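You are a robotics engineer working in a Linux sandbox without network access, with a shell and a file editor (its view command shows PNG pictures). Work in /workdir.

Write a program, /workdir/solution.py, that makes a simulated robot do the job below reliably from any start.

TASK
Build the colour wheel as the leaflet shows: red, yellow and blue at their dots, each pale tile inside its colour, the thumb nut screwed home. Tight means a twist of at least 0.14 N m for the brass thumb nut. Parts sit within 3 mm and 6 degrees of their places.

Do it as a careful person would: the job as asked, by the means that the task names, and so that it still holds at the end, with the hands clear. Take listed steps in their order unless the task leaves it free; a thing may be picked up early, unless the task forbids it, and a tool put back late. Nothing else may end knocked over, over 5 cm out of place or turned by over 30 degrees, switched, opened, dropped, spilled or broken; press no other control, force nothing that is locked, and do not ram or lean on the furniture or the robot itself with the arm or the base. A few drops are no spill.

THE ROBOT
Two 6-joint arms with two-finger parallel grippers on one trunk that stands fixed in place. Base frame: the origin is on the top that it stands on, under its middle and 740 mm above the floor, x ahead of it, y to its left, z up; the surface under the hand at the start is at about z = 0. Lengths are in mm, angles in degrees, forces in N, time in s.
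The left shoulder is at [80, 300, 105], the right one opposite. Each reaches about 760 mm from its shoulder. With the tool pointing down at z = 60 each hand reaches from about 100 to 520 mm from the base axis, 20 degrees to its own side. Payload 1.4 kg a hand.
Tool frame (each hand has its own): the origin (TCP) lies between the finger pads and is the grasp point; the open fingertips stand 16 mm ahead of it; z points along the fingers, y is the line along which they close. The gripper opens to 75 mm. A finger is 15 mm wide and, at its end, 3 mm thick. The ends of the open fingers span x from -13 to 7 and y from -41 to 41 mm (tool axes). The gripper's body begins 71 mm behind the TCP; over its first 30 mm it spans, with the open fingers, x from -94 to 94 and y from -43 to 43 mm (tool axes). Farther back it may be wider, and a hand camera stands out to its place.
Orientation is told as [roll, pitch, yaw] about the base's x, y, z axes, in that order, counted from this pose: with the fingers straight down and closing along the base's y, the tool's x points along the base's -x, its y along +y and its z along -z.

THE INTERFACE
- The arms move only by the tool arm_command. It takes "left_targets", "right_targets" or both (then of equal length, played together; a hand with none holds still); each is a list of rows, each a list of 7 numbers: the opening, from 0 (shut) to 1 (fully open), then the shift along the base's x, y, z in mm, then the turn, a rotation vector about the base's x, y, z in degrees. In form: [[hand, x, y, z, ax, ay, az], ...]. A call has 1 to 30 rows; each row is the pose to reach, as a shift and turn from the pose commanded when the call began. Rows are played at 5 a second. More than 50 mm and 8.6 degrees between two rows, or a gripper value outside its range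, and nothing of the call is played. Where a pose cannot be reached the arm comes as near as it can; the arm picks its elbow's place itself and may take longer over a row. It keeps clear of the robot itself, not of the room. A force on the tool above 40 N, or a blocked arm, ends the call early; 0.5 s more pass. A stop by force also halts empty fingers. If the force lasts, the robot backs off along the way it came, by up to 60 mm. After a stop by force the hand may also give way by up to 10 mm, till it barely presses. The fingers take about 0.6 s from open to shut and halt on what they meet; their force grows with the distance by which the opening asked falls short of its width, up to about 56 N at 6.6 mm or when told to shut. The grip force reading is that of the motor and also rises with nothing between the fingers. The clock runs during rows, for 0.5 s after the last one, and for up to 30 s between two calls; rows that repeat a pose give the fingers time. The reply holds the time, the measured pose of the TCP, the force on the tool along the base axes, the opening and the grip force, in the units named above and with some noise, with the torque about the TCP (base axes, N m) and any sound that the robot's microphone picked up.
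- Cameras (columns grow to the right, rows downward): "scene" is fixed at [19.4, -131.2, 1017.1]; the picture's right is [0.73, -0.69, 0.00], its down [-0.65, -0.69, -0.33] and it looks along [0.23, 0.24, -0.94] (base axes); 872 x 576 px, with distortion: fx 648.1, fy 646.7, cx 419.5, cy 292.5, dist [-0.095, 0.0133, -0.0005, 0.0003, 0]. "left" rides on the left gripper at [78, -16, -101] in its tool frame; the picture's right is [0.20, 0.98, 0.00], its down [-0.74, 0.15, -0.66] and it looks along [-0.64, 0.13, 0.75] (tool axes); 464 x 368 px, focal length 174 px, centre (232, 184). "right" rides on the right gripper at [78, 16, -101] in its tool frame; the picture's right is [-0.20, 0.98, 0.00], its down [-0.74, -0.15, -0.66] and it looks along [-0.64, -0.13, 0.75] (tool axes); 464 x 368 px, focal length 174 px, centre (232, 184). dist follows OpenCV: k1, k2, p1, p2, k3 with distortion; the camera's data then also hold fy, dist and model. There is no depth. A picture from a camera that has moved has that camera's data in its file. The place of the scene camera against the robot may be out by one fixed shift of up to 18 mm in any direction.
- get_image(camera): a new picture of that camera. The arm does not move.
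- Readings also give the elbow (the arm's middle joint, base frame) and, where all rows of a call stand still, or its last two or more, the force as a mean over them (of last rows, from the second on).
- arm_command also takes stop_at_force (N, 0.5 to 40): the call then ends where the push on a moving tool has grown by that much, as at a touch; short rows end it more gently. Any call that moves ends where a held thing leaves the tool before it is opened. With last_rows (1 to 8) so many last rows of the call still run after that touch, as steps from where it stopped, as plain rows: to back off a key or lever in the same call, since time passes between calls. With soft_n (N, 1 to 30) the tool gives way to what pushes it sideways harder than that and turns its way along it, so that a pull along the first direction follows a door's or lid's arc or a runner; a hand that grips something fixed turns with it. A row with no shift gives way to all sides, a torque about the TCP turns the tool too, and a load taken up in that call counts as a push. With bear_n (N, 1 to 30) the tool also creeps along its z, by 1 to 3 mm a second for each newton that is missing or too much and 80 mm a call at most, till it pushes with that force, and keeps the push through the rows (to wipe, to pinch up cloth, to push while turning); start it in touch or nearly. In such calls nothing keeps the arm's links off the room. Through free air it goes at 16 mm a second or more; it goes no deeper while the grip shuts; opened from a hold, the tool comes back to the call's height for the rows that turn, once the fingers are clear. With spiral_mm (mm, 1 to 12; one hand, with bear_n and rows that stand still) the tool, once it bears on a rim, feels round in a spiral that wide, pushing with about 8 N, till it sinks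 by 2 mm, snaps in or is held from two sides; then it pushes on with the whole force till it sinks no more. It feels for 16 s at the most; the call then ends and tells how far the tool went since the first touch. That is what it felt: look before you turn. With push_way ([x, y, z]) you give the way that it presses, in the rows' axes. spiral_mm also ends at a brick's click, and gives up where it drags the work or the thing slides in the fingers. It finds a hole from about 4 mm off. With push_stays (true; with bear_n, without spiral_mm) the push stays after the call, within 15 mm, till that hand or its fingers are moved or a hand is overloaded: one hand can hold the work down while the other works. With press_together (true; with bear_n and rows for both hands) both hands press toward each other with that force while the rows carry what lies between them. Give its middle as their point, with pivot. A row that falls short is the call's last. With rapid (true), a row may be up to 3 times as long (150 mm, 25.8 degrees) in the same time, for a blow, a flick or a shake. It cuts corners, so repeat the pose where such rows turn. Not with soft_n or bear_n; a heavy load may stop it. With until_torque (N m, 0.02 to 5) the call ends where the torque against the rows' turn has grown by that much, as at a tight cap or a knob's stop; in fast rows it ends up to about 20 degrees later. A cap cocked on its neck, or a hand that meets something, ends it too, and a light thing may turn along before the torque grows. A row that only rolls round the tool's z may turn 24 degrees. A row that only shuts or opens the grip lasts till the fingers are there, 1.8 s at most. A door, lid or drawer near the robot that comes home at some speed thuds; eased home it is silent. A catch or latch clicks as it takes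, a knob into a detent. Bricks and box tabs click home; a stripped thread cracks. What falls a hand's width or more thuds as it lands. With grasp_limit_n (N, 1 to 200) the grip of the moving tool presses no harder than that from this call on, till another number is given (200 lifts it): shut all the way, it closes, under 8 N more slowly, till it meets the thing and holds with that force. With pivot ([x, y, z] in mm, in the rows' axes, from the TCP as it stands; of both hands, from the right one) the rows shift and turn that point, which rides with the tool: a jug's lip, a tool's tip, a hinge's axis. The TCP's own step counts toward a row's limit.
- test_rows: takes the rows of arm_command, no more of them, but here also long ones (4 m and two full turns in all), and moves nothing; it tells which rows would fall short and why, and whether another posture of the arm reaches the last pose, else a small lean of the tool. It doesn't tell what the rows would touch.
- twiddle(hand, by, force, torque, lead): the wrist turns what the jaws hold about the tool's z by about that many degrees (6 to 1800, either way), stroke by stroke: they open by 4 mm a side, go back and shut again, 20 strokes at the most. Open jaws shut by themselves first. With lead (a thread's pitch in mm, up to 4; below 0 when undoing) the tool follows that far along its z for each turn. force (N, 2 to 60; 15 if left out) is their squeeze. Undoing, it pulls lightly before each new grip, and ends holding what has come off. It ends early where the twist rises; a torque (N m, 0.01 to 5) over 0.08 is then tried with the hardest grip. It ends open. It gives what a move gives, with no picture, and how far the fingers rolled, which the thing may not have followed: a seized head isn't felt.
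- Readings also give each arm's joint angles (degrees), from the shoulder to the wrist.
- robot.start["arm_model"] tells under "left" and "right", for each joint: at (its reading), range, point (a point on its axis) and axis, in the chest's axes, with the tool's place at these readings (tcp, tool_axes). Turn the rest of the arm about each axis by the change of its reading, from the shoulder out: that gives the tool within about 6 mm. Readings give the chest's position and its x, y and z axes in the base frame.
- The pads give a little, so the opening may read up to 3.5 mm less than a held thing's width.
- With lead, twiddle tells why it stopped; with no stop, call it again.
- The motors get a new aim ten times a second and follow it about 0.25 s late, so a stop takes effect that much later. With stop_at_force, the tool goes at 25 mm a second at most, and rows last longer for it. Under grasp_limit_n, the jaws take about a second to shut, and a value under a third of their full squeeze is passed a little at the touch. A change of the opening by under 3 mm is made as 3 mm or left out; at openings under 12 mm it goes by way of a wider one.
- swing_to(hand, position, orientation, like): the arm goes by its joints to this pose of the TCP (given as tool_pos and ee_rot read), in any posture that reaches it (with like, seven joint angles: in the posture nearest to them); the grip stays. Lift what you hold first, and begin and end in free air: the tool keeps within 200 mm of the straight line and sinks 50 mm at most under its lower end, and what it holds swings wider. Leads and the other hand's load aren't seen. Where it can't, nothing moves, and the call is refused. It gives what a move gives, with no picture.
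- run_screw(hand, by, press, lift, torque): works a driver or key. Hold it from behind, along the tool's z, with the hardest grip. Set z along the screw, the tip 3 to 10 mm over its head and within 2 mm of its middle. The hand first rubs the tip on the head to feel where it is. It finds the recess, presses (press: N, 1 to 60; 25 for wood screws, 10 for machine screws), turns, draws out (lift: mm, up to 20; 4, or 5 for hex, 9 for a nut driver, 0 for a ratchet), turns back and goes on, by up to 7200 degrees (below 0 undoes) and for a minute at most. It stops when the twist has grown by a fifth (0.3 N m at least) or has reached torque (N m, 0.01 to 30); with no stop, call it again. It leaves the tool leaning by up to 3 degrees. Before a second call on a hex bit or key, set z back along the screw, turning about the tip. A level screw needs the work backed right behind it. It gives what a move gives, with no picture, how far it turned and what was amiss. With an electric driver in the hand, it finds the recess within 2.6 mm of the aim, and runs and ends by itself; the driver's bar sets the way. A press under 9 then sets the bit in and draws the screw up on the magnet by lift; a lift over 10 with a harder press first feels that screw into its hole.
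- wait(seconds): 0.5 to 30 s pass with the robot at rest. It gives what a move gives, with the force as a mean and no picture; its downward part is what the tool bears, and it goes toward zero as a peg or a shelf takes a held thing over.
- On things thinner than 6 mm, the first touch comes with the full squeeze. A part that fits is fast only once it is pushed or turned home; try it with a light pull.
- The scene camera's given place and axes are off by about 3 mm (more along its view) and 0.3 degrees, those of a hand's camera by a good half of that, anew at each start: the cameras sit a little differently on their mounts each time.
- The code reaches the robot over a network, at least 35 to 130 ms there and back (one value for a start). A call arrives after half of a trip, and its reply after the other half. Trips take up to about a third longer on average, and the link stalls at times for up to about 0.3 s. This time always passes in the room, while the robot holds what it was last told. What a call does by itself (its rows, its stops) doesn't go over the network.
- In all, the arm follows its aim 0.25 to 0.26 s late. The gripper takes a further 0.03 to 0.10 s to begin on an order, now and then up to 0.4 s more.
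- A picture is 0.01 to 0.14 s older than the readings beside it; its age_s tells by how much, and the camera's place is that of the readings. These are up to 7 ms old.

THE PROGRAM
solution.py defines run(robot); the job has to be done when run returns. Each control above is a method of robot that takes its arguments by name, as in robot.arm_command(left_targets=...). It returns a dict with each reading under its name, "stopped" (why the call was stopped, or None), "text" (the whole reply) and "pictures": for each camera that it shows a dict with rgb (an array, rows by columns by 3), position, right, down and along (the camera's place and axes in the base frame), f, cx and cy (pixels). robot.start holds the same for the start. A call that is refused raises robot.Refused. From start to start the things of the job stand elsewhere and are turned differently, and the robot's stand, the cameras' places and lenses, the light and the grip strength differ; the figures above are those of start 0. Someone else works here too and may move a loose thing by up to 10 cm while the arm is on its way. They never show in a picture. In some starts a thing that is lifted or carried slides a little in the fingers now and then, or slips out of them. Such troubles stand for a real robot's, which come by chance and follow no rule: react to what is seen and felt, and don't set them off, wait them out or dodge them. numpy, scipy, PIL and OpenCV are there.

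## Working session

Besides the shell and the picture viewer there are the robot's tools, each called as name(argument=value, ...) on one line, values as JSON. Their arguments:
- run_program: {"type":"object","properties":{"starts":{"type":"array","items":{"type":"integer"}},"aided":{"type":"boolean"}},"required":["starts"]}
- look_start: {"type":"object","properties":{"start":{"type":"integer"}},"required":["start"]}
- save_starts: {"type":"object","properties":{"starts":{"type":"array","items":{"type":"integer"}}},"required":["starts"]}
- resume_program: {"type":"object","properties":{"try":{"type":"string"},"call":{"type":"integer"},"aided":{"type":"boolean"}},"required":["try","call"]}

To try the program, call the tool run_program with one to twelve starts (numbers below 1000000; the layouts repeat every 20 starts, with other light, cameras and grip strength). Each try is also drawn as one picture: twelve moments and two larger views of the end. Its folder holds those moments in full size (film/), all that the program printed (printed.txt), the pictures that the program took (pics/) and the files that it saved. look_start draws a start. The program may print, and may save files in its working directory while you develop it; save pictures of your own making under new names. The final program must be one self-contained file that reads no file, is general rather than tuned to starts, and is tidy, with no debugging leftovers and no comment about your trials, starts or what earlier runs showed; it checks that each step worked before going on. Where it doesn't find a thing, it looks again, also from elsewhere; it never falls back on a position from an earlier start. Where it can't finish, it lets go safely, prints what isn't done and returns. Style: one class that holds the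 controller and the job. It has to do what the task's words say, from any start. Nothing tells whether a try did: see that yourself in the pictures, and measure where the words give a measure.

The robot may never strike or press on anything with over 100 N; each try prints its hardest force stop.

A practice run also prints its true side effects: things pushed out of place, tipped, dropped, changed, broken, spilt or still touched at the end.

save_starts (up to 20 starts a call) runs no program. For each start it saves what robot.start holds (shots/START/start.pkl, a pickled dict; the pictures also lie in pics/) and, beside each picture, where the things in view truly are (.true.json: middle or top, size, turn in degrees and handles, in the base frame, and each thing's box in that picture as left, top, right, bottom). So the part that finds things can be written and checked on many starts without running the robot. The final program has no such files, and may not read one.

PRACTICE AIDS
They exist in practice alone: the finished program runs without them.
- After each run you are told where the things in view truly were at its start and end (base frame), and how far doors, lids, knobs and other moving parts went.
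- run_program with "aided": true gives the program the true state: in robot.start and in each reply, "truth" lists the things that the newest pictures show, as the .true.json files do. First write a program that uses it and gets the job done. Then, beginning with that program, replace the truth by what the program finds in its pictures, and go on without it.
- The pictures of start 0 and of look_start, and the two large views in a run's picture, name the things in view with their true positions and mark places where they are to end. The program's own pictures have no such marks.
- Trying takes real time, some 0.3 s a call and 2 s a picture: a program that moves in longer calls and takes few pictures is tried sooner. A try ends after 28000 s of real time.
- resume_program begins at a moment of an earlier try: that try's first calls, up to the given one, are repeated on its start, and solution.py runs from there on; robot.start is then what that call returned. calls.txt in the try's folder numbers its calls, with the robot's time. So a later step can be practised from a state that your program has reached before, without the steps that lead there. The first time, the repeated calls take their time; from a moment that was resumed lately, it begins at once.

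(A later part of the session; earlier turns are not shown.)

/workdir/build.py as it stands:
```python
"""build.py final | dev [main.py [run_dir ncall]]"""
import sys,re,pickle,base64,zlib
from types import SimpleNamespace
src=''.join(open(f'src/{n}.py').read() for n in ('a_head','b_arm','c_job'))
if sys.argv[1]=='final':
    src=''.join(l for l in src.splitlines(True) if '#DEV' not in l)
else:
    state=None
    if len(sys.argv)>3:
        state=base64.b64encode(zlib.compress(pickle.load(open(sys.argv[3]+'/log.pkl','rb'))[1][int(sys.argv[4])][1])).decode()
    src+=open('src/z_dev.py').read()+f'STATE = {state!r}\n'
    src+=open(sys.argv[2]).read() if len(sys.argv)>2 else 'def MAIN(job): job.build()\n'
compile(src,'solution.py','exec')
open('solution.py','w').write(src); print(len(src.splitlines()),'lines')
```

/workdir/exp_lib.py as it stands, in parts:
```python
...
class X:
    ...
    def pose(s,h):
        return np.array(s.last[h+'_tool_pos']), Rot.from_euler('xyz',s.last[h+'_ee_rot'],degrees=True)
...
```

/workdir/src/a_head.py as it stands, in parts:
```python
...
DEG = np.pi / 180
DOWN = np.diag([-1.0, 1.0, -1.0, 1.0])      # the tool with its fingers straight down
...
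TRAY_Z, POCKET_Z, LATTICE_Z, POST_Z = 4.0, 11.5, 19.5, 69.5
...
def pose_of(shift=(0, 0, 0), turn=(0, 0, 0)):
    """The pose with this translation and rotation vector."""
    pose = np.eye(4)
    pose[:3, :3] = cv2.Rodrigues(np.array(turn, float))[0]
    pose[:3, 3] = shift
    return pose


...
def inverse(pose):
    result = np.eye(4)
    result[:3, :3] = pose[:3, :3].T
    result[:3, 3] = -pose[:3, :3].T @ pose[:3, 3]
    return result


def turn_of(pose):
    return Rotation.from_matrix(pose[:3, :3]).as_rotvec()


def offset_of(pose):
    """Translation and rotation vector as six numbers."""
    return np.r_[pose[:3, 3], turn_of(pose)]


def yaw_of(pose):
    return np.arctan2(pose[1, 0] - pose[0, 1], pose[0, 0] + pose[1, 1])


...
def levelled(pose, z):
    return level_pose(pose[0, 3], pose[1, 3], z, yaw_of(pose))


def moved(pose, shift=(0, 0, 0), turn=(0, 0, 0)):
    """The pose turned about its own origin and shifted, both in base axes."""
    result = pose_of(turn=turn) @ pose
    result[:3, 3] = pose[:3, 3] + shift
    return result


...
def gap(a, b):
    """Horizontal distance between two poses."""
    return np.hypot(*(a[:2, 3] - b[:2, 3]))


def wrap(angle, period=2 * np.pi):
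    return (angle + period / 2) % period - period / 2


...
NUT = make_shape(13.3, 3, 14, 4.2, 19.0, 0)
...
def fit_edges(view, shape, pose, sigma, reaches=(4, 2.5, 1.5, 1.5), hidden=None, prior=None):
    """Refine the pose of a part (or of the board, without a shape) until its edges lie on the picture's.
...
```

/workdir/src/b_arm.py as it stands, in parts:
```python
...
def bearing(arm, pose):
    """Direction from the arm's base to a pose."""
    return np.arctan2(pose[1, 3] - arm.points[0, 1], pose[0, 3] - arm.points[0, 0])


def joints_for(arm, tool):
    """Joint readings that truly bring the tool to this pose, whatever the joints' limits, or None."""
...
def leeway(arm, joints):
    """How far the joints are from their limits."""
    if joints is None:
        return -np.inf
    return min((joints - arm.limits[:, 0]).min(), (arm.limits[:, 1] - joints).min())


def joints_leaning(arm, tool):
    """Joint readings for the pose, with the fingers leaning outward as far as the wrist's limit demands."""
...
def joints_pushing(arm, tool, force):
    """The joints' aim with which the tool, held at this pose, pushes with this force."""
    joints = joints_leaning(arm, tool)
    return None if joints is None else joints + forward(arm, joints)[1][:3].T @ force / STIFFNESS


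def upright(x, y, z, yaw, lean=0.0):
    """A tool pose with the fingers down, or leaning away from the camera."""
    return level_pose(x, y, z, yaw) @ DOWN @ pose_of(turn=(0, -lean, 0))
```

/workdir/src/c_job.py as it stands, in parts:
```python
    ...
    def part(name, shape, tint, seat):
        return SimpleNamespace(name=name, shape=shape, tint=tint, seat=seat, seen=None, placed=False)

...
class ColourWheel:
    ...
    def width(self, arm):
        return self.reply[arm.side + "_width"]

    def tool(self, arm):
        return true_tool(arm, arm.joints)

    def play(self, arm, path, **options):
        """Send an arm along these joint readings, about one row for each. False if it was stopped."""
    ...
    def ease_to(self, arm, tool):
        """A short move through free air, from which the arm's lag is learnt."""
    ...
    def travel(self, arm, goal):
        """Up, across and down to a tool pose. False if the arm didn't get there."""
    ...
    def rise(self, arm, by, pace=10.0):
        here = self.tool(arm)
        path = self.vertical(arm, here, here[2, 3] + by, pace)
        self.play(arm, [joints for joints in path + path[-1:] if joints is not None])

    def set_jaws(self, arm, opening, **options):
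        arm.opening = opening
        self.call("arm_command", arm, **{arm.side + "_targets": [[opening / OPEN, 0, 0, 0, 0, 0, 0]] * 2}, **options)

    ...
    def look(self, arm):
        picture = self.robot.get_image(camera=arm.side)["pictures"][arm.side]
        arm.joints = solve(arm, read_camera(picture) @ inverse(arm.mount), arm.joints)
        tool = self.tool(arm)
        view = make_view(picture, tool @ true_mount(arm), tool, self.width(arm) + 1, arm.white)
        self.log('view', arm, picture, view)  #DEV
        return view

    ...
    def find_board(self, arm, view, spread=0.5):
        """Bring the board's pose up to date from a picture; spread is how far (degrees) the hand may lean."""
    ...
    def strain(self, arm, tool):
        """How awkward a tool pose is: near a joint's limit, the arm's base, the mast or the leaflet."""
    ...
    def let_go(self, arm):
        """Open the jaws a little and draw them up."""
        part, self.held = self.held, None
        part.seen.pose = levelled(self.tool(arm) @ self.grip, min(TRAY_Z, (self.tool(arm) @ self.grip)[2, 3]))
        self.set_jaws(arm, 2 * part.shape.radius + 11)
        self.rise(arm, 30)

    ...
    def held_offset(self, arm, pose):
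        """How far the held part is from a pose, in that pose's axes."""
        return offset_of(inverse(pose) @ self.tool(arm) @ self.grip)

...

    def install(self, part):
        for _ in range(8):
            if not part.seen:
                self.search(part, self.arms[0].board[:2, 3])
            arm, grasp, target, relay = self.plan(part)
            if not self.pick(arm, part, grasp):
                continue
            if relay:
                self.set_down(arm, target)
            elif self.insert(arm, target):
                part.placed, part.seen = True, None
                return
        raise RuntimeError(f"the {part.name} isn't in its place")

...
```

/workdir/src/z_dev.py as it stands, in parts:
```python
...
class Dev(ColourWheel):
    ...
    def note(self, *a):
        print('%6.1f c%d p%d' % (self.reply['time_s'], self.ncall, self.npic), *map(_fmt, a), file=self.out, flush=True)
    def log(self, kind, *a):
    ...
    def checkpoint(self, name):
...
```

```bash
cd /workdir; cut -c1-1000 runs/009_start1/notes.txt; cat runs/009_start1/calls.txt | tail -14
```

```text
 696.7 c305 p99 start [-0.75 -1.10 7.13 -0.42 0.04 -90.22] w 26.60 F [0.00 -1.10 1.10] T [-0.12 0.11 -0.01] q [40.65 27.73 78.99 73.12 90.13 102.44]
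 755.9 c306 p99 TEXT time_s: 755.9 | left_tool_pos: [332.8, 448.1, 123.1] | left_ee_rot: [-1.9, 0.2, 21.6] | left_force: [-0.4, -0.1, -0.8] | left_mean force: [-0.38, -0.29, -0.01] | left_ft_torque: [0.0, -0.03, 0.01] | left_width: 34.4 | left_gripper_force: 0.1 | left_joint angles: [-28.5, 18.5, 0.0, 83.6, 78.3, 88.2, -6.9] | left_elbow: [151.2, 348.8, 354.9] | right_tool_pos: [337.3, -6.3, 55.3] | right_ee_rot: [-1.8, 0.1, -76.7] | right_force: [0.0, 0.8, 2.4] | right_mean force: [-0.34, 0.4, 1.8] | right_ft_torque: [-0.03, 0.0, 0.0] | right_width: 75.0 | right_gripper_force: 0.1 | right_joint angles: [40.7, 27.0, 0.0, 87.0, 67.6, 89.0, 117.4] | right_elbow: [166.0, -208.8, 340.0] | chest position: [0.1, 0.1, 105.0] | chest axes: [[1.0, 0.0, 0.0], [0.0, 1.0, 0.0], [0.0, 0.0, 1.0]] | fingers rolled: 2.0 | strokes: 2
 755.9 c306 p99 twiddled [-0.31 -5.38 -22.84 -2.44 -1.14 -105.10] w 75.00 F [0.00 0.80 2.40] T [-0.03 0.00 0.00] q [40.71 26.96 87.08 67.52 89.08 117.39]
 755.9 c307 p100 board 0.97 153 [340.90 -5.11 18.86] [-0.55 0.06 -0.98]
 755.9 c307 p100 nut seen 0.64 [0.15 -0.20 8.19]
 818.6 c308 p100 TEXT ['time_s: 818.6', 'fingers rolled: 2.0', 'strokes: 2']
 818.6 c308 p100 twiddled [-1.66 -4.05 -26.48 -1.62 0.41 -99.80] w 74.20 F [0.30 1.10 0.60] T [0.01 0.06 0.04] q [40.65 26.83 88.20 65.05 89.10 112.04]
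 818.6 c309 p101 board 0.99 146 [339.55 -3.84 18.96] [-0.59 -0.07 -0.83]
 818.6 c309 p101 nut seen 0.64 [0.18 0.02 8.36]
 890.1 c310 p101 TEXT ['time_s: 890.1', 'fingers rolled: 3.0', 'strokes: 3']
 890.1 c310 p101 twiddled [0.49 -0.43 -21.85 -0.73 0.84 -90.61] w 74.80 F [0.20 0.10 0.20] T [0.01 0.00 0.05] q [40.17 28.12 85.16 66.11 89.52 102.37]
 890.1 c311 p102 board 1.00 125 [338.97 -3.98 19.06] [-0.47 0.01 -1.36]
 890.1 c311 p102 nut seen 0.73 [0.19 -0.03 8.25]
 925.9 c312 p102 STOPPED the arm has no room for the strokes
 925.9 c312 p102 TEXT ['time_s: 925.9', 'fingers rolled: 3.0', 'strokes: 3', 'stopped: the arm has no room for the strokes']
 925.9 c312 p102 twiddled [2.84 -2.51 -32.35 -1.98 0.96 -106.10] w 24.40 F [-0.10 0.30 0.70] T [-0.05 -0.02 0.02] q [40.01 25.99 90.91 62.86 88.66 117.70]
 925.9 c313 p103 board 0.98 131 [339.43 -5.58 18.93] [-0.29 0.20 -0.98]
 925.9 c313 p103 nut seen 0.48 [-0.05 0.11 0.28]
 987.2 c314 p103 TEXT ['time_s: 987.2', 'fingers rolled: 2.0', 'strokes: 2']
 987.2 c314 p103 twiddled [2.43 0.54 -28.77 -1.74 2.13 -78.31] w 75.00 F [0.20 1.30 1.10] T [-0.03 0.04 0.01] q [39.04 30.44 83.53 65.18 87.88 88.97]
 987.2 c315 p104 board 0.99 124 [339.04 -5.88 18.78] [-0.25 -0.04 -0.86]
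 987.2 c315 p104 nut seen 0.31 [-0.11 0.13 -1.46]
1063.6 c316 p104 TEXT ['time_s: 1063.6', 'fingers rolled: 3.0', 'strokes: 3']
1063.6 c316 p104 twiddled [2.73 -10.00 -24.78 -4.19 0.06 -106.14] w 74.50 F [-1.60 -0.30 2.20] T [-0.01 -0.01 -0.03] q [39.58 25.55 89.95 65.82 87.29 117.31]
1063.6 c317 p105 board 0.97 147 [341.05 -4.81 18.55] [-0.57 0.01 -1.04]
1063.6 c317 p105 nut seen 0.45 [0.05 0.29 -1.67]
1063.6 c317 p105 END real 507.28
304 690.1 s get_image
305 696.7 s arm_command
306 755.9 s twiddle
307 755.9 s get_image
308 818.6 s twiddle
309 818.6 s get_image
310 890.1 s twiddle
311 890.2 s get_image
312 925.9 s twiddle
313 926.0 s get_image
314 987.2 s twiddle
315 987.3 s get_image
316 1063.6 s twiddle
317 1063.7 s get_image
```

View /workdir/runs/009_start1/film.png

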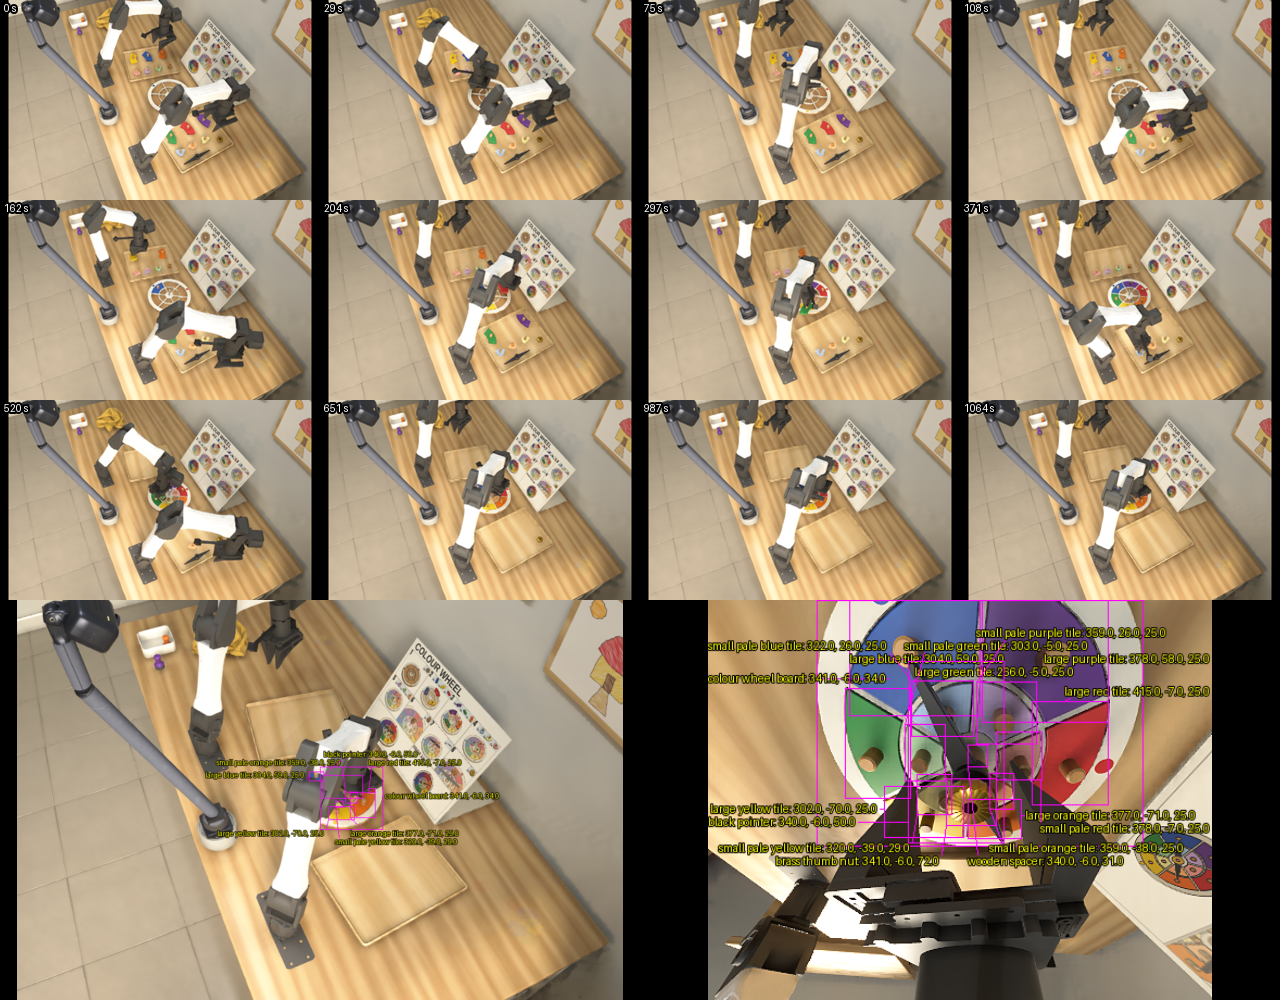

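```bash
cd /workdir && cat > exp_nut.py <<'EOF'
def MAIN(job):
    self=job; arm=self.arms[1]; part=self.parts[14]; self.held=None
    def rep(tag,goal):
        self.note(tag,'miss',np.r_[self.tool(arm)[:3,3]-goal[:3,3],turn_of(self.tool(arm)@inverse(goal))/DEG],'w',self.width(arm),self.reply['right_gripper_force'],'F',self.reply['right_force'],'T',self.reply['right_ft_torque'],[l for l in self.reply['text'].split('\n') if not l.startswith(('left_','right_','chest','time'))])
    def hand(yaw,h): return upright(*arm.board[:2,3],arm.board[2,3]+part.seat[2,3]+h+NUT.grip_z,yaw)
    h=8.0
    yaws=bearing(arm,arm.board)+np.arange(130,-131,-7)*DEG
    self.note('leeway',[leeway(arm,joints_for(arm,hand(y,h)))/DEG for y in yaws])
    ok=[leeway(arm,joints_for(arm,hand(y,h)))>3*DEG for y in yaws]
    runs=[];cur=[]
    for y,o in zip(yaws,ok):
        cur=cur+[y] if o else []; runs.append(cur)
    arc=max(runs,key=len)[-29:]; self.note('arc',arc[0]/DEG,arc[-1]/DEG)
    def back():
        self.set_jaws(arm,39)
        y0=arc[0]+wrap(yaw_of(self.tool(arm)@DOWN)-arc[len(arc)//2])+arc[len(arc)//2]-arc[0]
        self.play(arm,[joints_leaning(arm,hand(y,h)) for y in np.linspace(y0,arc[0],int(abs(y0-arc[0])/(7.5*DEG))+2)])
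        self.ease_to(arm,hand(arc[0],h))
    def see():
        v=self.look(arm); self.find_board(arm,v)
        f=max((fit_edges(v,NUT,arm.board@part.seat@pose_of((0,0,z)),(.3,.3,3,.3,.3,1),(2.5,1.5,1.5)) for z in (0,2,4,6,8,10,12)),key=lambda f:f.share); self.log('fit',NUT,f)
        self.note('nut seen',f.share,(inverse(arm.board@part.seat)@f.pose)[:3,3]); return (inverse(arm.board@part.seat)@f.pose)[2,3]
    for k in range(16):
        back(); h=see()
        self.set_jaws(arm,0,grasp_limit_n=10); rep('shut',hand(arc[0],h))
        self.play(arm,[joints_pushing(arm,hand(y,h),np.array([0,0,-2.0])) for y in arc]); rep('turned',hand(arc[-1],h))
        if turn_of(self.tool(arm)@inverse(hand(arc[-1],h)))[2]>1.1*DEG: break
    back(); h=see(); self.checkpoint('snug')
    self.set_jaws(arm,0,grasp_limit_n=200); rep('shut',hand(arc[0],h))
    for k in range(1,16):
        g=hand(arc[0]-k*DEG,h); self.play(arm,[joints_pushing(arm,g,np.array([0,0,-2.0]))]*2); rep('step %d'%k,g)
        if k%5==0: see()
    self.play(arm,[joints_pushing(arm,self.tool(arm),np.zeros(3))]*2)
    self.set_jaws(arm,39); self.rise(arm,40); see()
EOF
python3 build.py dev exp_nut.py runs/008_start1 305
```

```text
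1240 lines
```

resume_program(try="008_start1", call=305, aided=true)

```text
start 1: the program ran to its end; ended at 969 s after 122 calls; force stops 0; side effects: none; picture: runs/010_start1/film.png
truly, at the start (base frame, mm): colour wheel board middle [339.0, -5.0, 34.0], turned -91.0 degrees; large red tile middle [333.0, -225.0, 18.0], turned -77.0 degrees; large orange tile middle [442.0, 314.0, 18.0], turned -111.0 degrees; large yellow tile middle [264.0, 343.0, 18.0], turned 71.0 degrees; large green tile middle [235.0, -233.0, 18.0], turned -91.0 degrees; large blue tile middle [349.0, 325.0, 18.0], turned -85.0 degrees; large purple tile middle [433.0, -216.0, 18.0], turned 101.0 degrees; small pale red tile middle [238.0, 226.0, 18.0], turned -69.0 degrees; small pale orange tile middle [312.0, -321.0, 18.0], turned 10.0 degrees; small pale yellow tile middle [382.0, -313.0, 18.0], turned -165.0 degrees; small pale green tile middle [370.0, 208.0, 18.0], turned -119.0 degrees; small pale blue tile middle [242.0, -328.0, 18.0], turned -15.0 degrees; small pale purple tile middle [305.0, 214.0, 18.0], turned 61.0 degrees; wooden spacer middle [437.0, 192.0, 16.0], turned -99.0 degrees; black pointer middle [303.0, -380.0, 11.0], turned -85.0 degrees; brass thumb nut middle [447.0, -346.0, 11.0], turned 95.0 degrees
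truly, at the end (base frame, mm): colour wheel board middle [337.0, -4.0, 34.0], turned -93.0 degrees; large red tile middle [411.0, -8.0, 25.0], turned -93.0 degrees; large orange tile middle [371.0, -70.0, 25.0], turned -153.0 degrees; large yellow tile middle [297.0, -67.0, 25.0], turned 147.0 degrees; large green tile middle [263.0, 0.0, 25.0], turned 87.0 degrees; large blue tile middle [304.0, 62.0, 25.0], turned 27.0 degrees; large purple tile middle [378.0, 58.0, 25.0], turned -34.0 degrees; small pale red tile middle [374.0, -6.0, 25.0], turned -93.0 degrees; small pale orange tile middle [354.0, -37.0, 25.0], turned -153.0 degrees; small pale yellow tile middle [317.0, -35.0, 25.0], turned 147.0 degrees; small pale green tile middle [300.0, -2.0, 25.0], turned 87.0 degrees; small pale blue tile middle [320.0, 29.0, 25.0], turned 26.0 degrees; small pale purple tile middle [357.0, 27.0, 25.0], turned -34.0 degrees; wooden spacer middle [337.0, -4.0, 31.0], turned -103.0 degrees; black pointer middle [337.0, -4.0, 50.0], turned -153.0 degrees; brass thumb nut middle [337.0, -4.0, 65.0], turned -57.0 degrees
time 968.8 placed 14
```

```bash
cd /workdir; grep -v "ease miss" runs/010_start1/notes.txt | cut -c1-260
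```

```text
 696.7 c305 p99 leeway [-6.53 0.89 8.21 14.73 14.10 13.42 12.71 11.96 11.20 10.42 9.65 8.90 8.19 7.53 6.93 6.43 6.03 5.75 5.60 5.59 5.72 5.97 6.35 6.83 7.41 8.06 8.77 9.51 10.28 11.06 11.82 12.57 13.29 13.98 14.61 8.49 1.18 -6.22]
 696.7 c305 p99 arc 127.67 -68.33
 707.3 c310 p100 board 0.98 177 [340.02 -5.66 20.86] [0.42 0.15 -0.92]
 707.3 c310 p100 nut seen 0.82 [-0.04 0.16 8.19]
 709.2 c311 p100 shut miss [-0.45 0.81 -4.02 -0.59 0.22 0.04] w 27.40 11.00 F [-1.40 -0.30 0.20] T [0.07 -0.05 -0.01] ["right joints allow a turn about the tool's z of: [200.0, -40.0]"]
 716.2 c313 p100 turned miss [-0.09 0.88 -6.39 -0.79 0.80 0.74] w 27.40 11.00 F [3.30 3.10 1.50] T [-0.04 -0.02 0.09] ["right joints allow a turn about the tool's z of: [0.0, -230.0]"]
 727.4 c318 p101 board 0.99 149 [339.96 -5.66 20.97] [0.34 -0.06 -0.93]
 727.4 c318 p101 nut seen 0.80 [-0.07 0.26 6.79]
 729.3 c319 p101 shut miss [0.22 0.03 -0.82 -0.23 0.24 -0.16] w 26.90 13.60 F [0.00 -0.10 -0.50] T [-0.04 -0.02 -0.07] ["right joints allow a turn about the tool's z of: [200.0, -40.0]"]
 736.3 c321 p101 turned miss [-0.52 1.79 -3.39 -0.27 1.11 0.64] w 26.90 14.60 F [2.80 3.10 2.40] T [-0.06 -0.10 0.09] ["right joints allow a turn about the tool's z of: [0.0, -230.0]"]
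 748.2 c326 p102 board 1.00 149 [339.76 -5.58 20.72] [0.28 -0.03 -0.88]
 748.2 c326 p102 nut seen 0.78 [-0.05 0.24 6.18]
 750.0 c327 p102 shut miss [0.21 0.13 -1.06 -0.10 0.08 -0.06] w 27.40 10.50 F [0.40 0.00 0.00] T [0.06 -0.06 0.02] ["right joints allow a turn about the tool's z of: [200.0, -40.0]"]
 757.0 c329 p102 turned miss [-0.63 1.90 -3.93 -0.60 0.87 0.74] w 27.40 9.50 F [3.40 3.40 2.00] T [-0.04 -0.04 0.05] ["right joints allow a turn about the tool's z of: [0.0, -230.0]"]
 768.1 c334 p103 board 0.99 151 [339.81 -5.58 21.13] [0.31 -0.04 -0.89]
 768.1 c334 p103 nut seen 0.85 [0.02 0.34 5.68]
 770.7 c335 p103 shut miss [0.46 -0.07 -0.47 -0.06 -0.14 0.04] w 26.90 12.10 F [1.10 0.50 -0.10] T [-0.03 0.06 0.00] ["right joints allow a turn about the tool's z of: [200.0, -40.0]"]
 777.8 c337 p103 turned miss [-0.47 1.60 -3.64 -0.70 0.84 0.84] w 26.90 12.20 F [0.30 1.30 0.80] T [-0.01 -0.02 0.02] ["right joints allow a turn about the tool's z of: [0.0, -230.0]"]
 788.7 c342 p104 board 1.00 150 [339.62 -5.13 20.77] [0.30 -0.01 -0.86]
 788.7 c342 p104 nut seen 0.88 [-0.00 0.27 5.08]
 790.6 c343 p104 shut miss [0.56 -0.20 2.00 0.16 -0.09 -0.06] w 27.40 10.20 F [-0.20 -0.70 -0.50] T [0.02 -0.02 -0.04] ["right joints allow a turn about the tool's z of: [200.0, -40.0]"]
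 797.6 c345 p104 turned miss [-0.87 2.26 -0.88 -0.44 0.72 0.94] w 27.40 9.60 F [3.10 4.80 4.10] T [-0.06 0.04 0.07] ["right joints allow a turn about the tool's z of: [0.0, -230.0]"]
 808.8 c350 p105 board 1.00 149 [339.69 -5.45 21.16] [0.33 -0.04 -0.92]
 808.8 c350 p105 nut seen 0.76 [-0.05 0.34 4.47]
 811.4 c351 p105 shut miss [-0.03 0.39 -1.39 -0.17 0.16 -0.06] w 26.90 12.00 F [0.10 0.90 0.70] T [0.00 -0.03 -0.01] ["right joints allow a turn about the tool's z of: [200.0, -40.0]"]
 818.6 c353 p105 turned miss [0.03 0.86 -4.17 -0.86 0.99 0.74] w 26.90 12.30 F [1.40 1.10 2.90] T [-0.03 -0.12 0.10] ["right joints allow a turn about the tool's z of: [0.0, -230.0]"]
 830.1 c358 p106 board 1.00 146 [339.80 -5.44 21.13] [0.32 -0.04 -0.91]
 830.1 c358 p106 nut seen 0.84 [-0.07 0.28 3.62]
 832.0 c359 p106 shut miss [0.06 0.18 -0.70 -0.10 0.08 0.04] w 27.40 9.70 F [0.90 -0.40 -0.60] T [-0.04 0.02 -0.02] ["right joints allow a turn about the tool's z of: [200.0, -40.0]"]
 839.1 c361 p106 turned miss [-0.09 1.64 -3.68 -0.40 0.63 0.74] w 27.40 9.70 F [2.10 2.80 2.50] T [-0.10 0.07 0.04] ["right joints allow a turn about the tool's z of: [0.0, -230.0]"]
 850.6 c366 p107 board 1.00 148 [339.82 -4.99 20.67] [0.29 -0.01 -0.86]
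 850.6 c366 p107 nut seen 0.85 [-0.06 0.27 3.17]
 853.2 c367 p107 shut miss [-0.16 -0.07 1.60 0.12 -0.38 -0.06] w 26.90 12.60 F [-1.20 -0.40 0.40] T [0.02 -0.05 0.04] ["right joints allow a turn about the tool's z of: [200.0, -40.0]"]
 860.2 c369 p107 turned miss [-0.19 1.01 -1.18 -0.51 0.91 0.84] w 26.90 12.40 F [1.40 2.70 2.40] T [-0.01 -0.17 0.04] ["right joints allow a turn about the tool's z of: [0.0, -230.0]"]
 871.0 c374 p108 board 1.00 148 [339.47 -4.73 20.82] [0.27 -0.02 -0.83]
 871.0 c374 p108 nut seen 0.88 [-0.07 0.23 2.37]
 872.8 c375 p108 shut miss [0.78 -0.95 -0.15 -0.02 0.14 -0.06] w 27.40 9.40 F [0.10 -0.40 0.60] T [-0.03 0.01 -0.03] ["right joints allow a turn about the tool's z of: [200.0, -40.0]"]
 879.8 c377 p108 turned miss [-0.56 2.03 -3.03 -0.92 0.86 0.74] w 27.40 9.60 F [1.70 2.70 2.50] T [-0.02 -0.03 0.09] ["right joints allow a turn about the tool's z of: [0.0, -230.0]"]
 891.0 c382 p109 board 0.99 150 [339.65 -5.40 20.88] [0.37 -0.03 -0.93]
 891.0 c382 p109 nut seen 0.79 [-0.05 0.44 2.17]
 893.5 c383 p109 shut miss [-0.12 0.59 -2.82 -0.24 0.10 0.14] w 26.90 12.50 F [-0.90 -0.90 0.30] T [0.00 -0.05 -0.01] ["right joints allow a turn about the tool's z of: [200.0, -40.0]"]
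 900.5 c385 p109 turned miss [-0.06 1.08 -5.29 -1.18 0.97 0.63] w 26.90 12.00 F [3.90 3.50 2.30] T [-0.05 0.00 0.05] ["right joints allow a turn about the tool's z of: [0.0, -230.0]"]
 912.1 c390 p110 board 1.00 147 [339.81 -5.36 21.01] [0.32 -0.02 -0.93]
 912.1 c390 p110 nut seen 0.74 [0.01 0.31 0.94]
 913.9 c391 p110 shut miss [-0.27 0.87 0.59 0.02 -0.08 -0.06] w 27.40 9.60 F [1.70 0.70 0.10] T [-0.01 0.01 -0.02] ["right joints allow a turn about the tool's z of: [200.0, -40.0]"]
 920.9 c393 p110 turned miss [-0.21 0.94 -2.39 -0.75 0.71 0.94] w 27.40 8.80 F [2.60 4.00 2.30] T [0.04 -0.03 0.08] ["right joints allow a turn about the tool's z of: [0.0, -230.0]"]
 931.9 c398 p111 board 0.99 147 [339.91 -5.53 20.86] [0.29 -0.06 -0.92]
 931.9 c398 p111 nut seen 0.80 [-0.12 0.33 0.52]
 934.4 c399 p111 shut miss [0.42 -0.08 -1.04 -0.10 0.08 -0.16] w 27.20 12.40 F [0.40 -0.20 -0.40] T [0.02 -0.11 0.06] ["right joints allow a turn about the tool's z of: [200.0, -40.0]"]
 939.6 c400 p111 STOPPED stopped in row 21 (right hand): the held thing left the tool; the commanded pose is now the measured one
 939.6 c400 p111 turned miss [18.57 -0.76 -5.73 -2.93 -2.29 60.30] w 0.00 5.50 F [-0.60 0.60 -0.60] T [0.01 -0.03 -0.02] ["right joints allow a turn about the tool's z of: [60.0, -170.0]", 'stopped in row 21 (right hand): the held thing left the tool; the comm
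 948.2 c404 p112 board 0.99 151 [338.67 -4.75 21.00] [0.33 -0.05 -0.91]
 948.2 c404 p112 nut seen 0.75 [0.07 0.33 1.07]
 948.2 c404 p112 CHECKPOINT snug
 949.4 c405 p112 shut miss [-0.67 0.52 -2.42 -0.56 -0.64 0.15] w 26.90 59.90 F [1.00 0.10 -0.20] T [-0.01 -0.04 -0.01] ["right joints allow a turn about the tool's z of: [200.0, -40.0]"]
 950.4 c406 p112 step 1 miss [-0.77 0.42 -2.72 -0.55 -0.49 0.94] w 26.90 59.90 F [-0.40 -0.70 0.30] T [0.05 -0.06 0.11] ["right joints allow a turn about the tool's z of: [200.0, -40.0]"]
 951.4 c407 p112 step 2 miss [-0.87 0.32 -2.72 -0.61 -0.41 1.84] w 26.60 59.80 F [-1.50 -2.50 1.80] T [0.06 -0.14 0.18] ["right joints allow a turn about the tool's z of: [200.0, -40.0]"]
 952.4 c408 p112 step 3 miss [-0.76 0.32 -2.83 -0.68 -0.32 2.14] w 26.60 60.10 F [-2.60 -3.00 -0.30] T [0.13 -0.27 0.23] ["right joints allow a turn about the tool's z of: [200.0, -40.0]"]
 953.3 c409 p112 step 4 miss [-0.95 0.52 -2.83 -0.66 -0.16 1.74] w 26.60 59.60 F [-2.80 -3.40 0.20] T [0.14 -0.31 0.24] ["right joints allow a turn about the tool's z of: [200.0, -40.0]"]
 954.3 c410 p112 step 5 miss [-0.95 1.02 -2.63 -0.50 -0.41 2.24] w 26.60 60.30 F [0.00 -0.30 -0.10] T [-0.03 0.00 0.18] ["right joints allow a turn about the tool's z of: [190.0, -40.0]"]
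 954.3 c411 p113 board 1.00 147 [337.60 -4.43 20.73] [0.36 -0.00 -1.56]
 954.3 c411 p113 nut seen 0.79 [-0.04 0.37 0.28]
 955.4 c412 p113 step 6 miss [-0.37 0.59 -2.46 -0.51 -0.40 2.54] w 26.60 60.20 F [0.20 -0.30 0.00] T [-0.19 0.18 0.21] ["right joints allow a turn about the tool's z of: [190.0, -40.0]"]
 956.3 c413 p113 step 7 miss [-0.76 0.59 -2.47 -0.71 -0.27 2.34] w 26.60 60.60 F [-1.60 -4.40 0.00] T [0.11 -0.12 0.34] ["right joints allow a turn about the tool's z of: [190.0, -50.0]"]
 957.3 c414 p113 step 8 miss [-0.26 0.49 -2.47 -0.57 -0.30 3.14] w 26.60 59.70 F [-0.80 -1.60 0.60] T [0.06 -0.13 0.36] ["right joints allow a turn about the tool's z of: [190.0, -50.0]"]
 958.3 c415 p113 step 9 miss [-1.04 1.39 -2.38 -0.72 -0.25 2.54] w 26.60 60.00 F [-2.10 -3.90 0.40] T [0.13 -0.19 0.41] ["right joints allow a turn about the tool's z of: [190.0, -50.0]"]
 959.3 c416 p113 step 10 miss [-0.54 1.09 -2.38 -0.59 -0.28 2.84] w 26.60 59.90 F [0.30 -1.60 -0.80] T [-0.03 0.04 0.37] ["right joints allow a turn about the tool's z of: [190.0, -50.0]"]
 959.3 c417 p114 board 0.99 148 [337.12 -3.92 20.67] [0.29 0.04 -3.04]
 959.3 c417 p114 nut seen 0.83 [0.02 0.34 0.68]
 960.4 c418 p114 step 11 miss [-0.55 0.68 -2.42 -0.69 -0.09 2.84] w 26.60 59.90 F [-1.70 -3.20 -0.40] T [0.09 -0.18 0.39] ["right joints allow a turn about the tool's z of: [190.0, -50.0]"]
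 961.3 c419 p114 step 12 miss [-0.35 0.88 -2.32 -0.60 -0.26 3.24] w 26.60 59.90 F [-0.80 -2.20 0.20] T [-0.07 0.11 0.34] ["right joints allow a turn about the tool's z of: [190.0, -50.0]"]
 962.3 c420 p114 step 13 miss [-0.84 1.07 -2.32 -0.70 -0.29 2.74] w 26.60 60.20 F [-1.00 -2.60 -1.10] T [0.03 -0.02 0.31] ["right joints allow a turn about the tool's z of: [190.0, -50.0]"]
 963.3 c421 p114 step 14 miss [-0.64 1.27 -2.32 -0.58 -0.33 2.94] w 26.60 60.20 F [0.40 -2.00 -0.60] T [-0.14 0.19 0.32] ["right joints allow a turn about the tool's z of: [180.0, -50.0]"]
 964.2 c422 p114 step 15 miss [-0.63 1.67 -2.52 -0.58 -0.32 2.64] w 26.60 59.80 F [0.90 -0.30 1.00] T [-0.11 0.15 0.23] ["right joints allow a turn about the tool's z of: [180.0, -50.0]"]
 964.2 c423 p115 board 1.00 146 [336.76 -3.97 20.68] [0.39 -0.00 -3.42]
 964.2 c423 p115 nut seen 0.70 [0.08 0.34 1.62]
 968.8 c427 p116 board 0.97 165 [336.55 -3.74 20.99] [0.20 -0.05 -3.03]
 968.8 c427 p116 nut seen 0.64 [0.09 0.23 1.12]
 968.8 c427 p116 END real 525.43
```

```bash
cd /workdir && python3 - <<'EOF'
c=open('src/c_job.py').read()
c=c.replace('''    def install(self, part):''','''    # -------------------------------------------------------------------------------------- screwing

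    def nut_hand(self, arm, yaw, height):
        """The tool pose that grips the nut when that stands so high above its seat."""
        return upright(*arm.board[:2, 3], LATTICE_Z + self.parts[-1].seat[2, 3] + height + NUT.grip_z + 3, yaw)

    def longest_stroke(self, arm):
        """The longest run of clockwise yaws, up to a good half turn, through which an arm can turn the nut."""
        runs = [[]]
        for yaw in bearing(arm, arm.board) + np.arange(119, -120, -7) * DEG:
            free = all(self.strain(arm, self.nut_hand(arm, yaw, height)) < 6 for height in (0, 10))
            runs.append(runs[-1] + [yaw] if free else [])
        return max(runs, key=len)[-29:]

    def nut_height(self, arm):
        """How high the nut stands above its seat, or None if it isn't seen on the post."""
        view = self.look(arm)
        if not self.find_board(arm, view):
            return None
        seat = levelled(arm.board, arm.board[2, 3]) @ self.parts[-1].seat
        fit = max((fit_edges(view, NUT, moved(seat, (0, 0, z)), (0.3, 0.3, 3, 0.3, 0.3, 1), (2.5, 1.5, 1.5))
                   for z in range(0, 13, 2)), key=lambda fit: fit.share)
        self.log('fit', NUT, fit)  #DEV
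        self.note('NUT seen', fit.share, fit.count, (inverse(seat) @ fit.pose)[:3, 3])  #DEV
        return fit.pose[2, 3] - seat[2, 3] if fit.share > 0.5 else None

    def swing_round_nut(self, arm, yaw, height):
        """Bring the open fingers round the nut at this yaw."""
        goal, here = self.nut_hand(arm, yaw, height), self.tool(arm)
        arm.opening = 2 * NUT.radius + 12
        if gap(goal, here) > 5 or here[2, 3] > goal[2, 3] + 12:
            self.travel(arm, moved(goal, (0, 0, 20)))
            self.find_board(arm, self.look(arm))
        else:
            heading = bearing(arm, arm.board)
            start = heading + wrap(yaw_of(here @ DOWN) - heading)
            yaws = np.linspace(start, yaw, int(abs(yaw - start) / (7.5 * DEG)) + 2)
            self.play(arm, [joints_leaning(arm, self.nut_hand(arm, step, height)) for step in yaws])
        self.ease_to(arm, self.nut_hand(arm, yaw, height))

    def run_nut_down(self, arm, stroke):
        """Turn the nut down, stroke by stroke, till it meets the pointer."""
        height = 8.0
        for _ in range(int(12 * 360 / (7 * len(stroke)))):
            self.swing_round_nut(arm, stroke[0], height)
            seen = self.nut_height(arm)
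            height = height if seen is None else seen
            self.set_jaws(arm, 0, grasp_limit_n=15)
            yaws = np.linspace(stroke[0], stroke[-1], len(stroke) * (2 if height < 2 else 1))
            free = self.play(arm, [joints_pushing(arm, self.nut_hand(arm, yaw, height), np.array([0, 0, -1.5]))
                                   for yaw in yaws], until_torque=0.1)
            self.note('NUT turned', free, (stroke[0] - yaw_of(self.tool(arm) @ DOWN)) / DEG, self.width(arm), self.reply[arm.side + '_ft_torque'], self.held_offset(arm, arm.board)[:3])  #DEV
            self.set_jaws(arm, 2 * NUT.radius + 12)
            if not free and height < 1.8:
                return True
        return False

    def tighten(self, arm, stroke):
        """Twist the nut tight with a firm grip, bearing down so that the board stays put."""
        yaw = max(stroke[:-3], key=lambda yaw: leeway(arm, joints_for(arm, self.nut_hand(arm, yaw - 15 * DEG, 0))))
        self.swing_round_nut(arm, yaw, 0)
        self.checkpoint('snug')  #DEV
        self.nut_height(arm)
        self.set_jaws(arm, 0, grasp_limit_n=200)
        hand, push = self.tool(arm), np.array([0, 0, -10.0])
        self.play(arm, [joints_pushing(arm, hand, push * share) for share in np.linspace(0.2, 1, 5)])
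        for turn in np.arange(1, 41) * DEG:
            self.play(arm, [joints_pushing(arm, moved(hand, turn=(0, 0, -turn)), push)] * 3)
            twist = self.reply[arm.side + "_ft_torque"][2]
            self.note('NUT twist', turn / DEG, offset_of(inverse(hand) @ self.tool(arm)) / [1, 1, 1, DEG, DEG, DEG], self.reply[arm.side + '_force'], self.reply[arm.side + '_ft_torque'], [l for l in self.reply['text'].split('\\n') if not l.startswith(('left', 'right', 'chest', 'time'))])  #DEV
            if round(turn / DEG) % 4 == 0: self.find_board(arm, self.look(arm))  #DEV
            if twist > 0.9:
                break
        hand = self.tool(arm)
        self.play(arm, [joints_pushing(arm, hand, push * share) for share in np.linspace(0.8, 0, 5)])
        self.set_jaws(arm, 2 * NUT.radius + 12)
        self.nut_height(arm)
        self.rise(arm, 40)

    def screw_home(self):
        arm, stroke = max(((arm, self.longest_stroke(arm)) for arm in self.arms), key=lambda pair: len(pair[1]))
        self.note('NUT stroke', arm.side, len(stroke))  #DEV
        self.run_nut_down(arm, stroke)
        self.tighten(arm, stroke)

    def install(self, part):''')
open('src/c_job.py','w').write(c)
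EOF
cat > exp_nut.py <<'EOF'
def MAIN(job):
    job.held=job.parts[14]; arm=[a for a in job.arms if not a.parked][0]
    job.let_go(arm); job.screw_home()
EOF
python3 build.py dev exp_nut.py runs/008_start1 305
```

```text
1294 lines
```

resume_program(try="008_start1", call=305, aided=true)

```text
start 1: the program ran to its end; ended at 1062 s after 158 calls; force stops 0; side effects: wheel pointer is still touched; wheel nut is still touched; picture: runs/011_start1/film.png
truly, at the start (base frame, mm): colour wheel board middle [339.0, -5.0, 34.0], turned -91.0 degrees; large red tile middle [333.0, -225.0, 18.0], turned -77.0 degrees; large orange tile middle [442.0, 314.0, 18.0], turned -111.0 degrees; large yellow tile middle [264.0, 343.0, 18.0], turned 71.0 degrees; large green tile middle [235.0, -233.0, 18.0], turned -91.0 degrees; large blue tile middle [349.0, 325.0, 18.0], turned -85.0 degrees; large purple tile middle [433.0, -216.0, 18.0], turned 101.0 degrees; small pale red tile middle [238.0, 226.0, 18.0], turned -69.0 degrees; small pale orange tile middle [312.0, -321.0, 18.0], turned 10.0 degrees; small pale yellow tile middle [382.0, -313.0, 18.0], turned -165.0 degrees; small pale green tile middle [370.0, 208.0, 18.0], turned -119.0 degrees; small pale blue tile middle [242.0, -328.0, 18.0], turned -15.0 degrees; small pale purple tile middle [305.0, 214.0, 18.0], turned 61.0 degrees; wooden spacer middle [437.0, 192.0, 16.0], turned -99.0 degrees; black pointer middle [303.0, -380.0, 11.0], turned -85.0 degrees; brass thumb nut middle [447.0, -346.0, 11.0], turned 95.0 degrees
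truly, at the end (base frame, mm): colour wheel board middle [338.0, -7.0, 34.0], turned -92.0 degrees; large red tile middle [413.0, -9.0, 25.0], turned -91.0 degrees; large orange tile middle [375.0, -72.0, 25.0], turned -151.0 degrees; large yellow tile middle [300.0, -71.0, 25.0], turned 149.0 degrees; large green tile middle [264.0, -5.0, 25.0], turned 89.0 degrees; large blue tile middle [303.0, 58.0, 25.0], turned 28.0 degrees; large purple tile middle [377.0, 56.0, 25.0], turned -32.0 degrees; small pale red tile middle [375.0, -7.0, 25.0], turned -91.0 degrees; small pale orange tile middle [357.0, -39.0, 25.0], turned -151.0 degrees; small pale yellow tile middle [319.0, -38.0, 25.0], turned 149.0 degrees; small pale green tile middle [301.0, -5.0, 25.0], turned 89.0 degrees; small pale blue tile middle [321.0, 25.0, 25.0], turned 28.0 degrees; small pale purple tile middle [358.0, 25.0, 25.0], turned -32.0 degrees; wooden spacer middle [338.0, -6.0, 31.0], turned -102.0 degrees; black pointer middle [339.0, -7.0, 50.0], turned -149.0 degrees; brass thumb nut middle [338.0, -7.0, 65.0], turned -55.0 degrees
                     ~~~~~~~^^^^^^^^^^^^^
  File "solution.py", line 492, in forward
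    for axis, point, angle in zip(arm.axes, arm.points, joints - arm.at):
                                                        ~~~~~~~^~~~~~~~
TypeError: unsupported operand type(s) for -: 'NoneType' and 'float'

time 1061.8 placed 14
```

```bash
cd /workdir; grep -v "ease miss" runs/011_start1/notes.txt | awk '/snug/{f=1} f||!/ board /' | cut -c8-200
```

```text
c307 p99 NUT stroke right 29
c312 p101 NUT seen 0.81 70 [-0.05 0.16 7.33]
c315 p101 NUT turned True 195.16 27.40 [-0.05 -0.02 0.10] [-1.84 0.96 45.57]
c320 p102 NUT seen 0.80 71 [-0.06 -0.00 6.72]
c323 p102 NUT turned True 195.46 26.90 [0.03 -0.05 0.09] [-1.76 1.46 41.35]
c328 p103 NUT seen 0.84 75 [0.05 0.03 6.04]
c331 p103 NUT turned True 195.06 27.40 [0.04 -0.14 0.09] [-1.82 1.44 42.90]
c336 p104 NUT seen 0.85 73 [-0.02 0.16 5.25]
c339 p104 NUT turned True 195.46 26.60 [-0.03 -0.03 0.06] [-1.06 -0.87 41.98]
c344 p105 NUT seen 0.80 71 [0.02 0.13 4.86]
c347 p105 NUT turned True 195.26 27.40 [0.09 -0.10 0.09] [-1.44 0.33 41.49]
c352 p106 NUT seen 0.68 72 [-0.01 0.10 3.92]
c355 p106 NUT turned True 195.36 26.90 [-0.11 0.12 0.06] [-1.23 0.67 41.22]
c360 p107 NUT seen 0.83 71 [-0.01 0.19 3.62]
c363 p107 NUT turned True 195.26 27.20 [-0.04 -0.07 0.06] [-1.71 0.39 41.77]
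c368 p108 NUT seen 0.88 72 [-0.06 0.23 2.90]
c371 p108 NUT turned True 195.46 26.90 [-0.02 -0.05 0.09] [-1.97 1.70 40.76]
c376 p109 NUT seen 0.80 76 [0.11 0.24 2.37]
c379 p109 NUT turned True 195.36 27.20 [-0.02 -0.01 0.08] [-1.53 0.26 40.07]
c384 p110 NUT seen 0.76 68 [-0.02 0.27 1.74]
c387 p110 NUT turned True 194.96 26.90 [-0.01 -0.13 0.06] [-1.97 1.54 40.36]
c392 p111 NUT seen 0.82 74 [0.06 0.14 1.26]
c395 p111 NUT turned True 195.36 26.90 [-0.10 0.01 0.02] [-1.23 -0.35 39.58]
c400 p112 NUT seen 0.74 73 [0.07 0.24 0.48]
c403 p112 NUT turned True 194.47 27.20 [0.03 -0.12 0.18] [-1.35 -1.71 37.86]
c408 p113 NUT seen 0.75 75 [0.10 0.12 0.39]
c411 p113 NUT turned True 194.57 26.60 [0.04 -0.03 0.22] [-1.40 -2.68 37.87]
c416 p114 NUT seen 0.74 74 [0.09 0.27 0.26]
c418 p114 STOPPED stopped in row 30 (right hand): the held thing left the tool; the commanded pose is now the measured one
c418 p114 NUT turned False 99.55 0.00 [0.05 -0.08 0.01] [16.15 8.66 37.51]
c422 p115 CHECKPOINT snug
c423 p116 board 0.98 146 [337.48 -5.58 18.95] [-0.25 -0.08 -1.11]
c423 p116 NUT seen 0.76 76 [0.02 0.18 0.52]
c426 p116 NUT twist 1.00 [-0.70 -0.31 1.40 0.10 -0.30 -0.10] [0.20 -0.70 10.30] [-0.18 0.20 0.25] []
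c427 p116 NUT twist 2.00 [-0.20 -0.37 1.30 0.00 -0.30 -0.00] [3.30 2.40 10.00] [-0.14 0.28 0.38] []
c428 p116 NUT twist 3.00 [-0.41 -0.45 1.40 0.10 -0.30 0.10] [1.50 -0.20 9.40] [-0.10 0.16 0.43] []
c429 p116 NUT twist 4.00 [0.01 -0.30 1.40 0.00 -0.30 0.20] [3.00 2.30 11.40] [-0.10 0.25 0.63] []
c430 p117 board 0.96 138 [337.85 -6.34 17.75] [-0.41 0.07 -1.55]
c431 p117 NUT twist 5.00 [-0.13 -0.31 1.30 -0.19 -0.40 0.60] [4.30 1.90 11.40] [-0.15 0.21 0.71] []
c432 p117 NUT twist 6.00 [-1.18 -0.40 1.70 -0.29 -0.41 1.40] [1.30 0.70 9.70] [-0.10 0.05 0.66] []
c433 p117 NUT twist 7.00 [-0.47 -0.25 1.49 -0.28 -0.41 2.50] [3.70 2.80 10.70] [-0.20 0.14 0.72] []
c434 p117 NUT twist 8.00 [-0.88 -0.40 1.69 -0.17 -0.51 3.60] [2.80 0.70 10.70] [-0.07 0.10 0.70] []
c435 p118 board 0.98 138 [338.31 -7.48 17.84] [-0.42 -0.01 -1.47]
c436 p118 NUT twist 9.00 [-1.01 -0.41 1.79 -0.26 -0.51 4.90] [2.30 1.10 10.10] [-0.04 0.04 0.62] []
c437 p118 NUT twist 10.00 [-0.58 -0.55 1.88 -0.05 -0.51 5.80] [1.90 0.20 10.30] [0.04 0.01 0.57] []
c438 p118 NUT twist 11.00 [-0.50 -0.49 1.98 -0.24 -0.52 7.00] [1.10 1.20 10.60] [-0.03 0.04 0.59] []
c439 p118 NUT twist 12.00 [0.15 -0.69 1.88 -0.02 -0.61 8.30] [2.30 -0.40 10.30] [0.05 0.01 0.56] []
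c440 p119 board 0.95 141 [337.74 -6.97 17.69] [-0.53 0.00 -1.21]
c441 p119 NUT twist 13.00 [-0.41 -0.56 1.87 -0.01 -0.61 9.30] [3.30 0.40 10.50] [0.01 -0.05 0.52] []
c442 p119 NUT twist 14.00 [-0.89 -0.93 2.17 -0.11 -0.52 10.80] [1.10 -0.50 8.60] [-0.02 -0.02 0.47] []
c443 p119 NUT twist 15.00 [-0.32 -0.78 2.17 -0.00 -0.51 11.70] [1.20 -0.60 9.50] [0.02 -0.03 0.44] []
c444 p119 NUT twist 16.00 [-0.45 -0.78 2.26 0.01 -0.51 13.00] [2.70 1.30 10.90] [-0.01 0.01 0.41] []
c445 p120 board 0.97 140 [337.88 -7.32 17.88] [-0.42 0.12 -1.71]
c446 p120 NUT twist 17.00 [-0.79 -1.15 2.36 -0.10 -0.42 14.30] [-0.40 -0.10 10.10] [0.00 0.00 0.38] []
c447 p120 NUT twist 18.00 [0.06 -0.85 2.36 0.13 -0.50 15.50] [0.80 -0.30 9.90] [0.01 0.01 0.37] []
c448 p120 NUT twist 19.00 [-0.08 -0.71 2.46 0.33 -0.46 16.70] [1.00 0.20 10.00] [0.08 -0.04 0.32] []
c449 p120 NUT twist 20.00 [-0.42 -0.65 2.45 0.24 -0.48 17.70] [2.20 0.90 10.40] [0.00 -0.05 0.29] []
c450 p121 board 0.98 137 [338.26 -7.00 17.88] [-0.37 0.16 -1.52]
c451 p121 NUT twist 21.00 [-0.05 -1.00 2.65 0.45 -0.44 19.30] [0.20 0.20 9.30] [0.13 -0.02 0.23] []
c452 p121 NUT twist 22.00 [0.09 -0.86 2.65 0.36 -0.46 20.30] [1.30 0.30 10.00] [0.05 -0.06 0.18] []
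c453 p121 NUT twist 23.00 [-0.11 -0.79 2.74 0.47 -0.43 21.80] [1.10 0.30 9.60] [0.03 -0.03 0.15] []
c454 p121 NUT twist 24.00 [-0.17 -1.01 2.84 0.36 -0.35 22.40] [0.80 1.60 9.60] [-0.02 0.01 0.16] []
c455 p122 board 0.96 139 [337.71 -6.88 17.74] [-0.39 0.19 -1.41]
c456 p122 NUT twist 25.00 [0.05 -1.07 2.84 0.58 -0.41 23.30] [1.30 0.00 9.30] [0.07 -0.03 0.23] []
c457 p122 NUT twist 26.00 [0.55 -1.43 3.03 0.47 -0.33 24.30] [0.60 0.40 8.40] [0.11 -0.03 0.26] []
c458 p122 NUT twist 27.00 [0.63 -1.21 3.03 0.47 -0.33 24.80] [1.20 -0.40 11.80] [0.09 -0.06 0.35] []
c459 p122 NUT twist 28.00 [0.56 -1.28 3.03 0.60 -0.40 25.40] [1.20 0.90 9.00] [0.14 0.00 0.35] []
c460 p123 board 0.96 141 [336.88 -6.34 17.91] [-0.44 0.13 -1.48]
c461 p123 NUT twist 29.00 [0.64 -1.35 3.13 0.60 -0.40 26.10] [3.80 -0.20 9.10] [0.06 0.01 0.48] []
c462 p123 NUT twist 30.00 [0.64 -1.35 3.13 0.70 -0.37 26.60] [3.50 0.50 9.40] [0.08 -0.06 0.57] []
c463 p123 NUT twist 31.00 [0.51 -3.23 6.33 -14.05 3.33 29.28] [3.40 2.00 9.60] [-0.22 0.41 0.36] []
c463 p123 Traceback (most recent call last):
"solution.py", line 1285, in run
N(job)
~^^^^^
"solution.py", line 1294, in MAIN
.let_go(arm); job.screw_home()
              ~~~~~~~~~~~~~~^^
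"solution.py", line 1200, in screw_home
f.tighten(arm, stroke)
~~~~~~~~~^^^^^^^^^^^^^
"solution.py", line 1184, in tighten
f.play(arm, [joints_pushing(arm, moved(hand, turn=(0, 0, -turn)), push)] * 3)
~~~~~~^^^^^^^^^^^^^^^^^^^^^^^^^^^^^^^^^^^^^^^^^^^^^^^^^^^^^^^^^^^^^^^^^^^^^^^
"solution.py", line 640, in play
t, pose = poses[-1], forward(arm, joints)[0]
                     ~~~~~~~^^^^^^^^^^^^^
"solution.py", line 492, in forward
 axis, point, angle in zip(arm.axes, arm.points, joints - arm.at):
                                                 ~~~~~~~^~~~~~~~
or: unsupported operand type(s) for -: 'NoneType' and 'float'

c463 p123 END real 798.07
```

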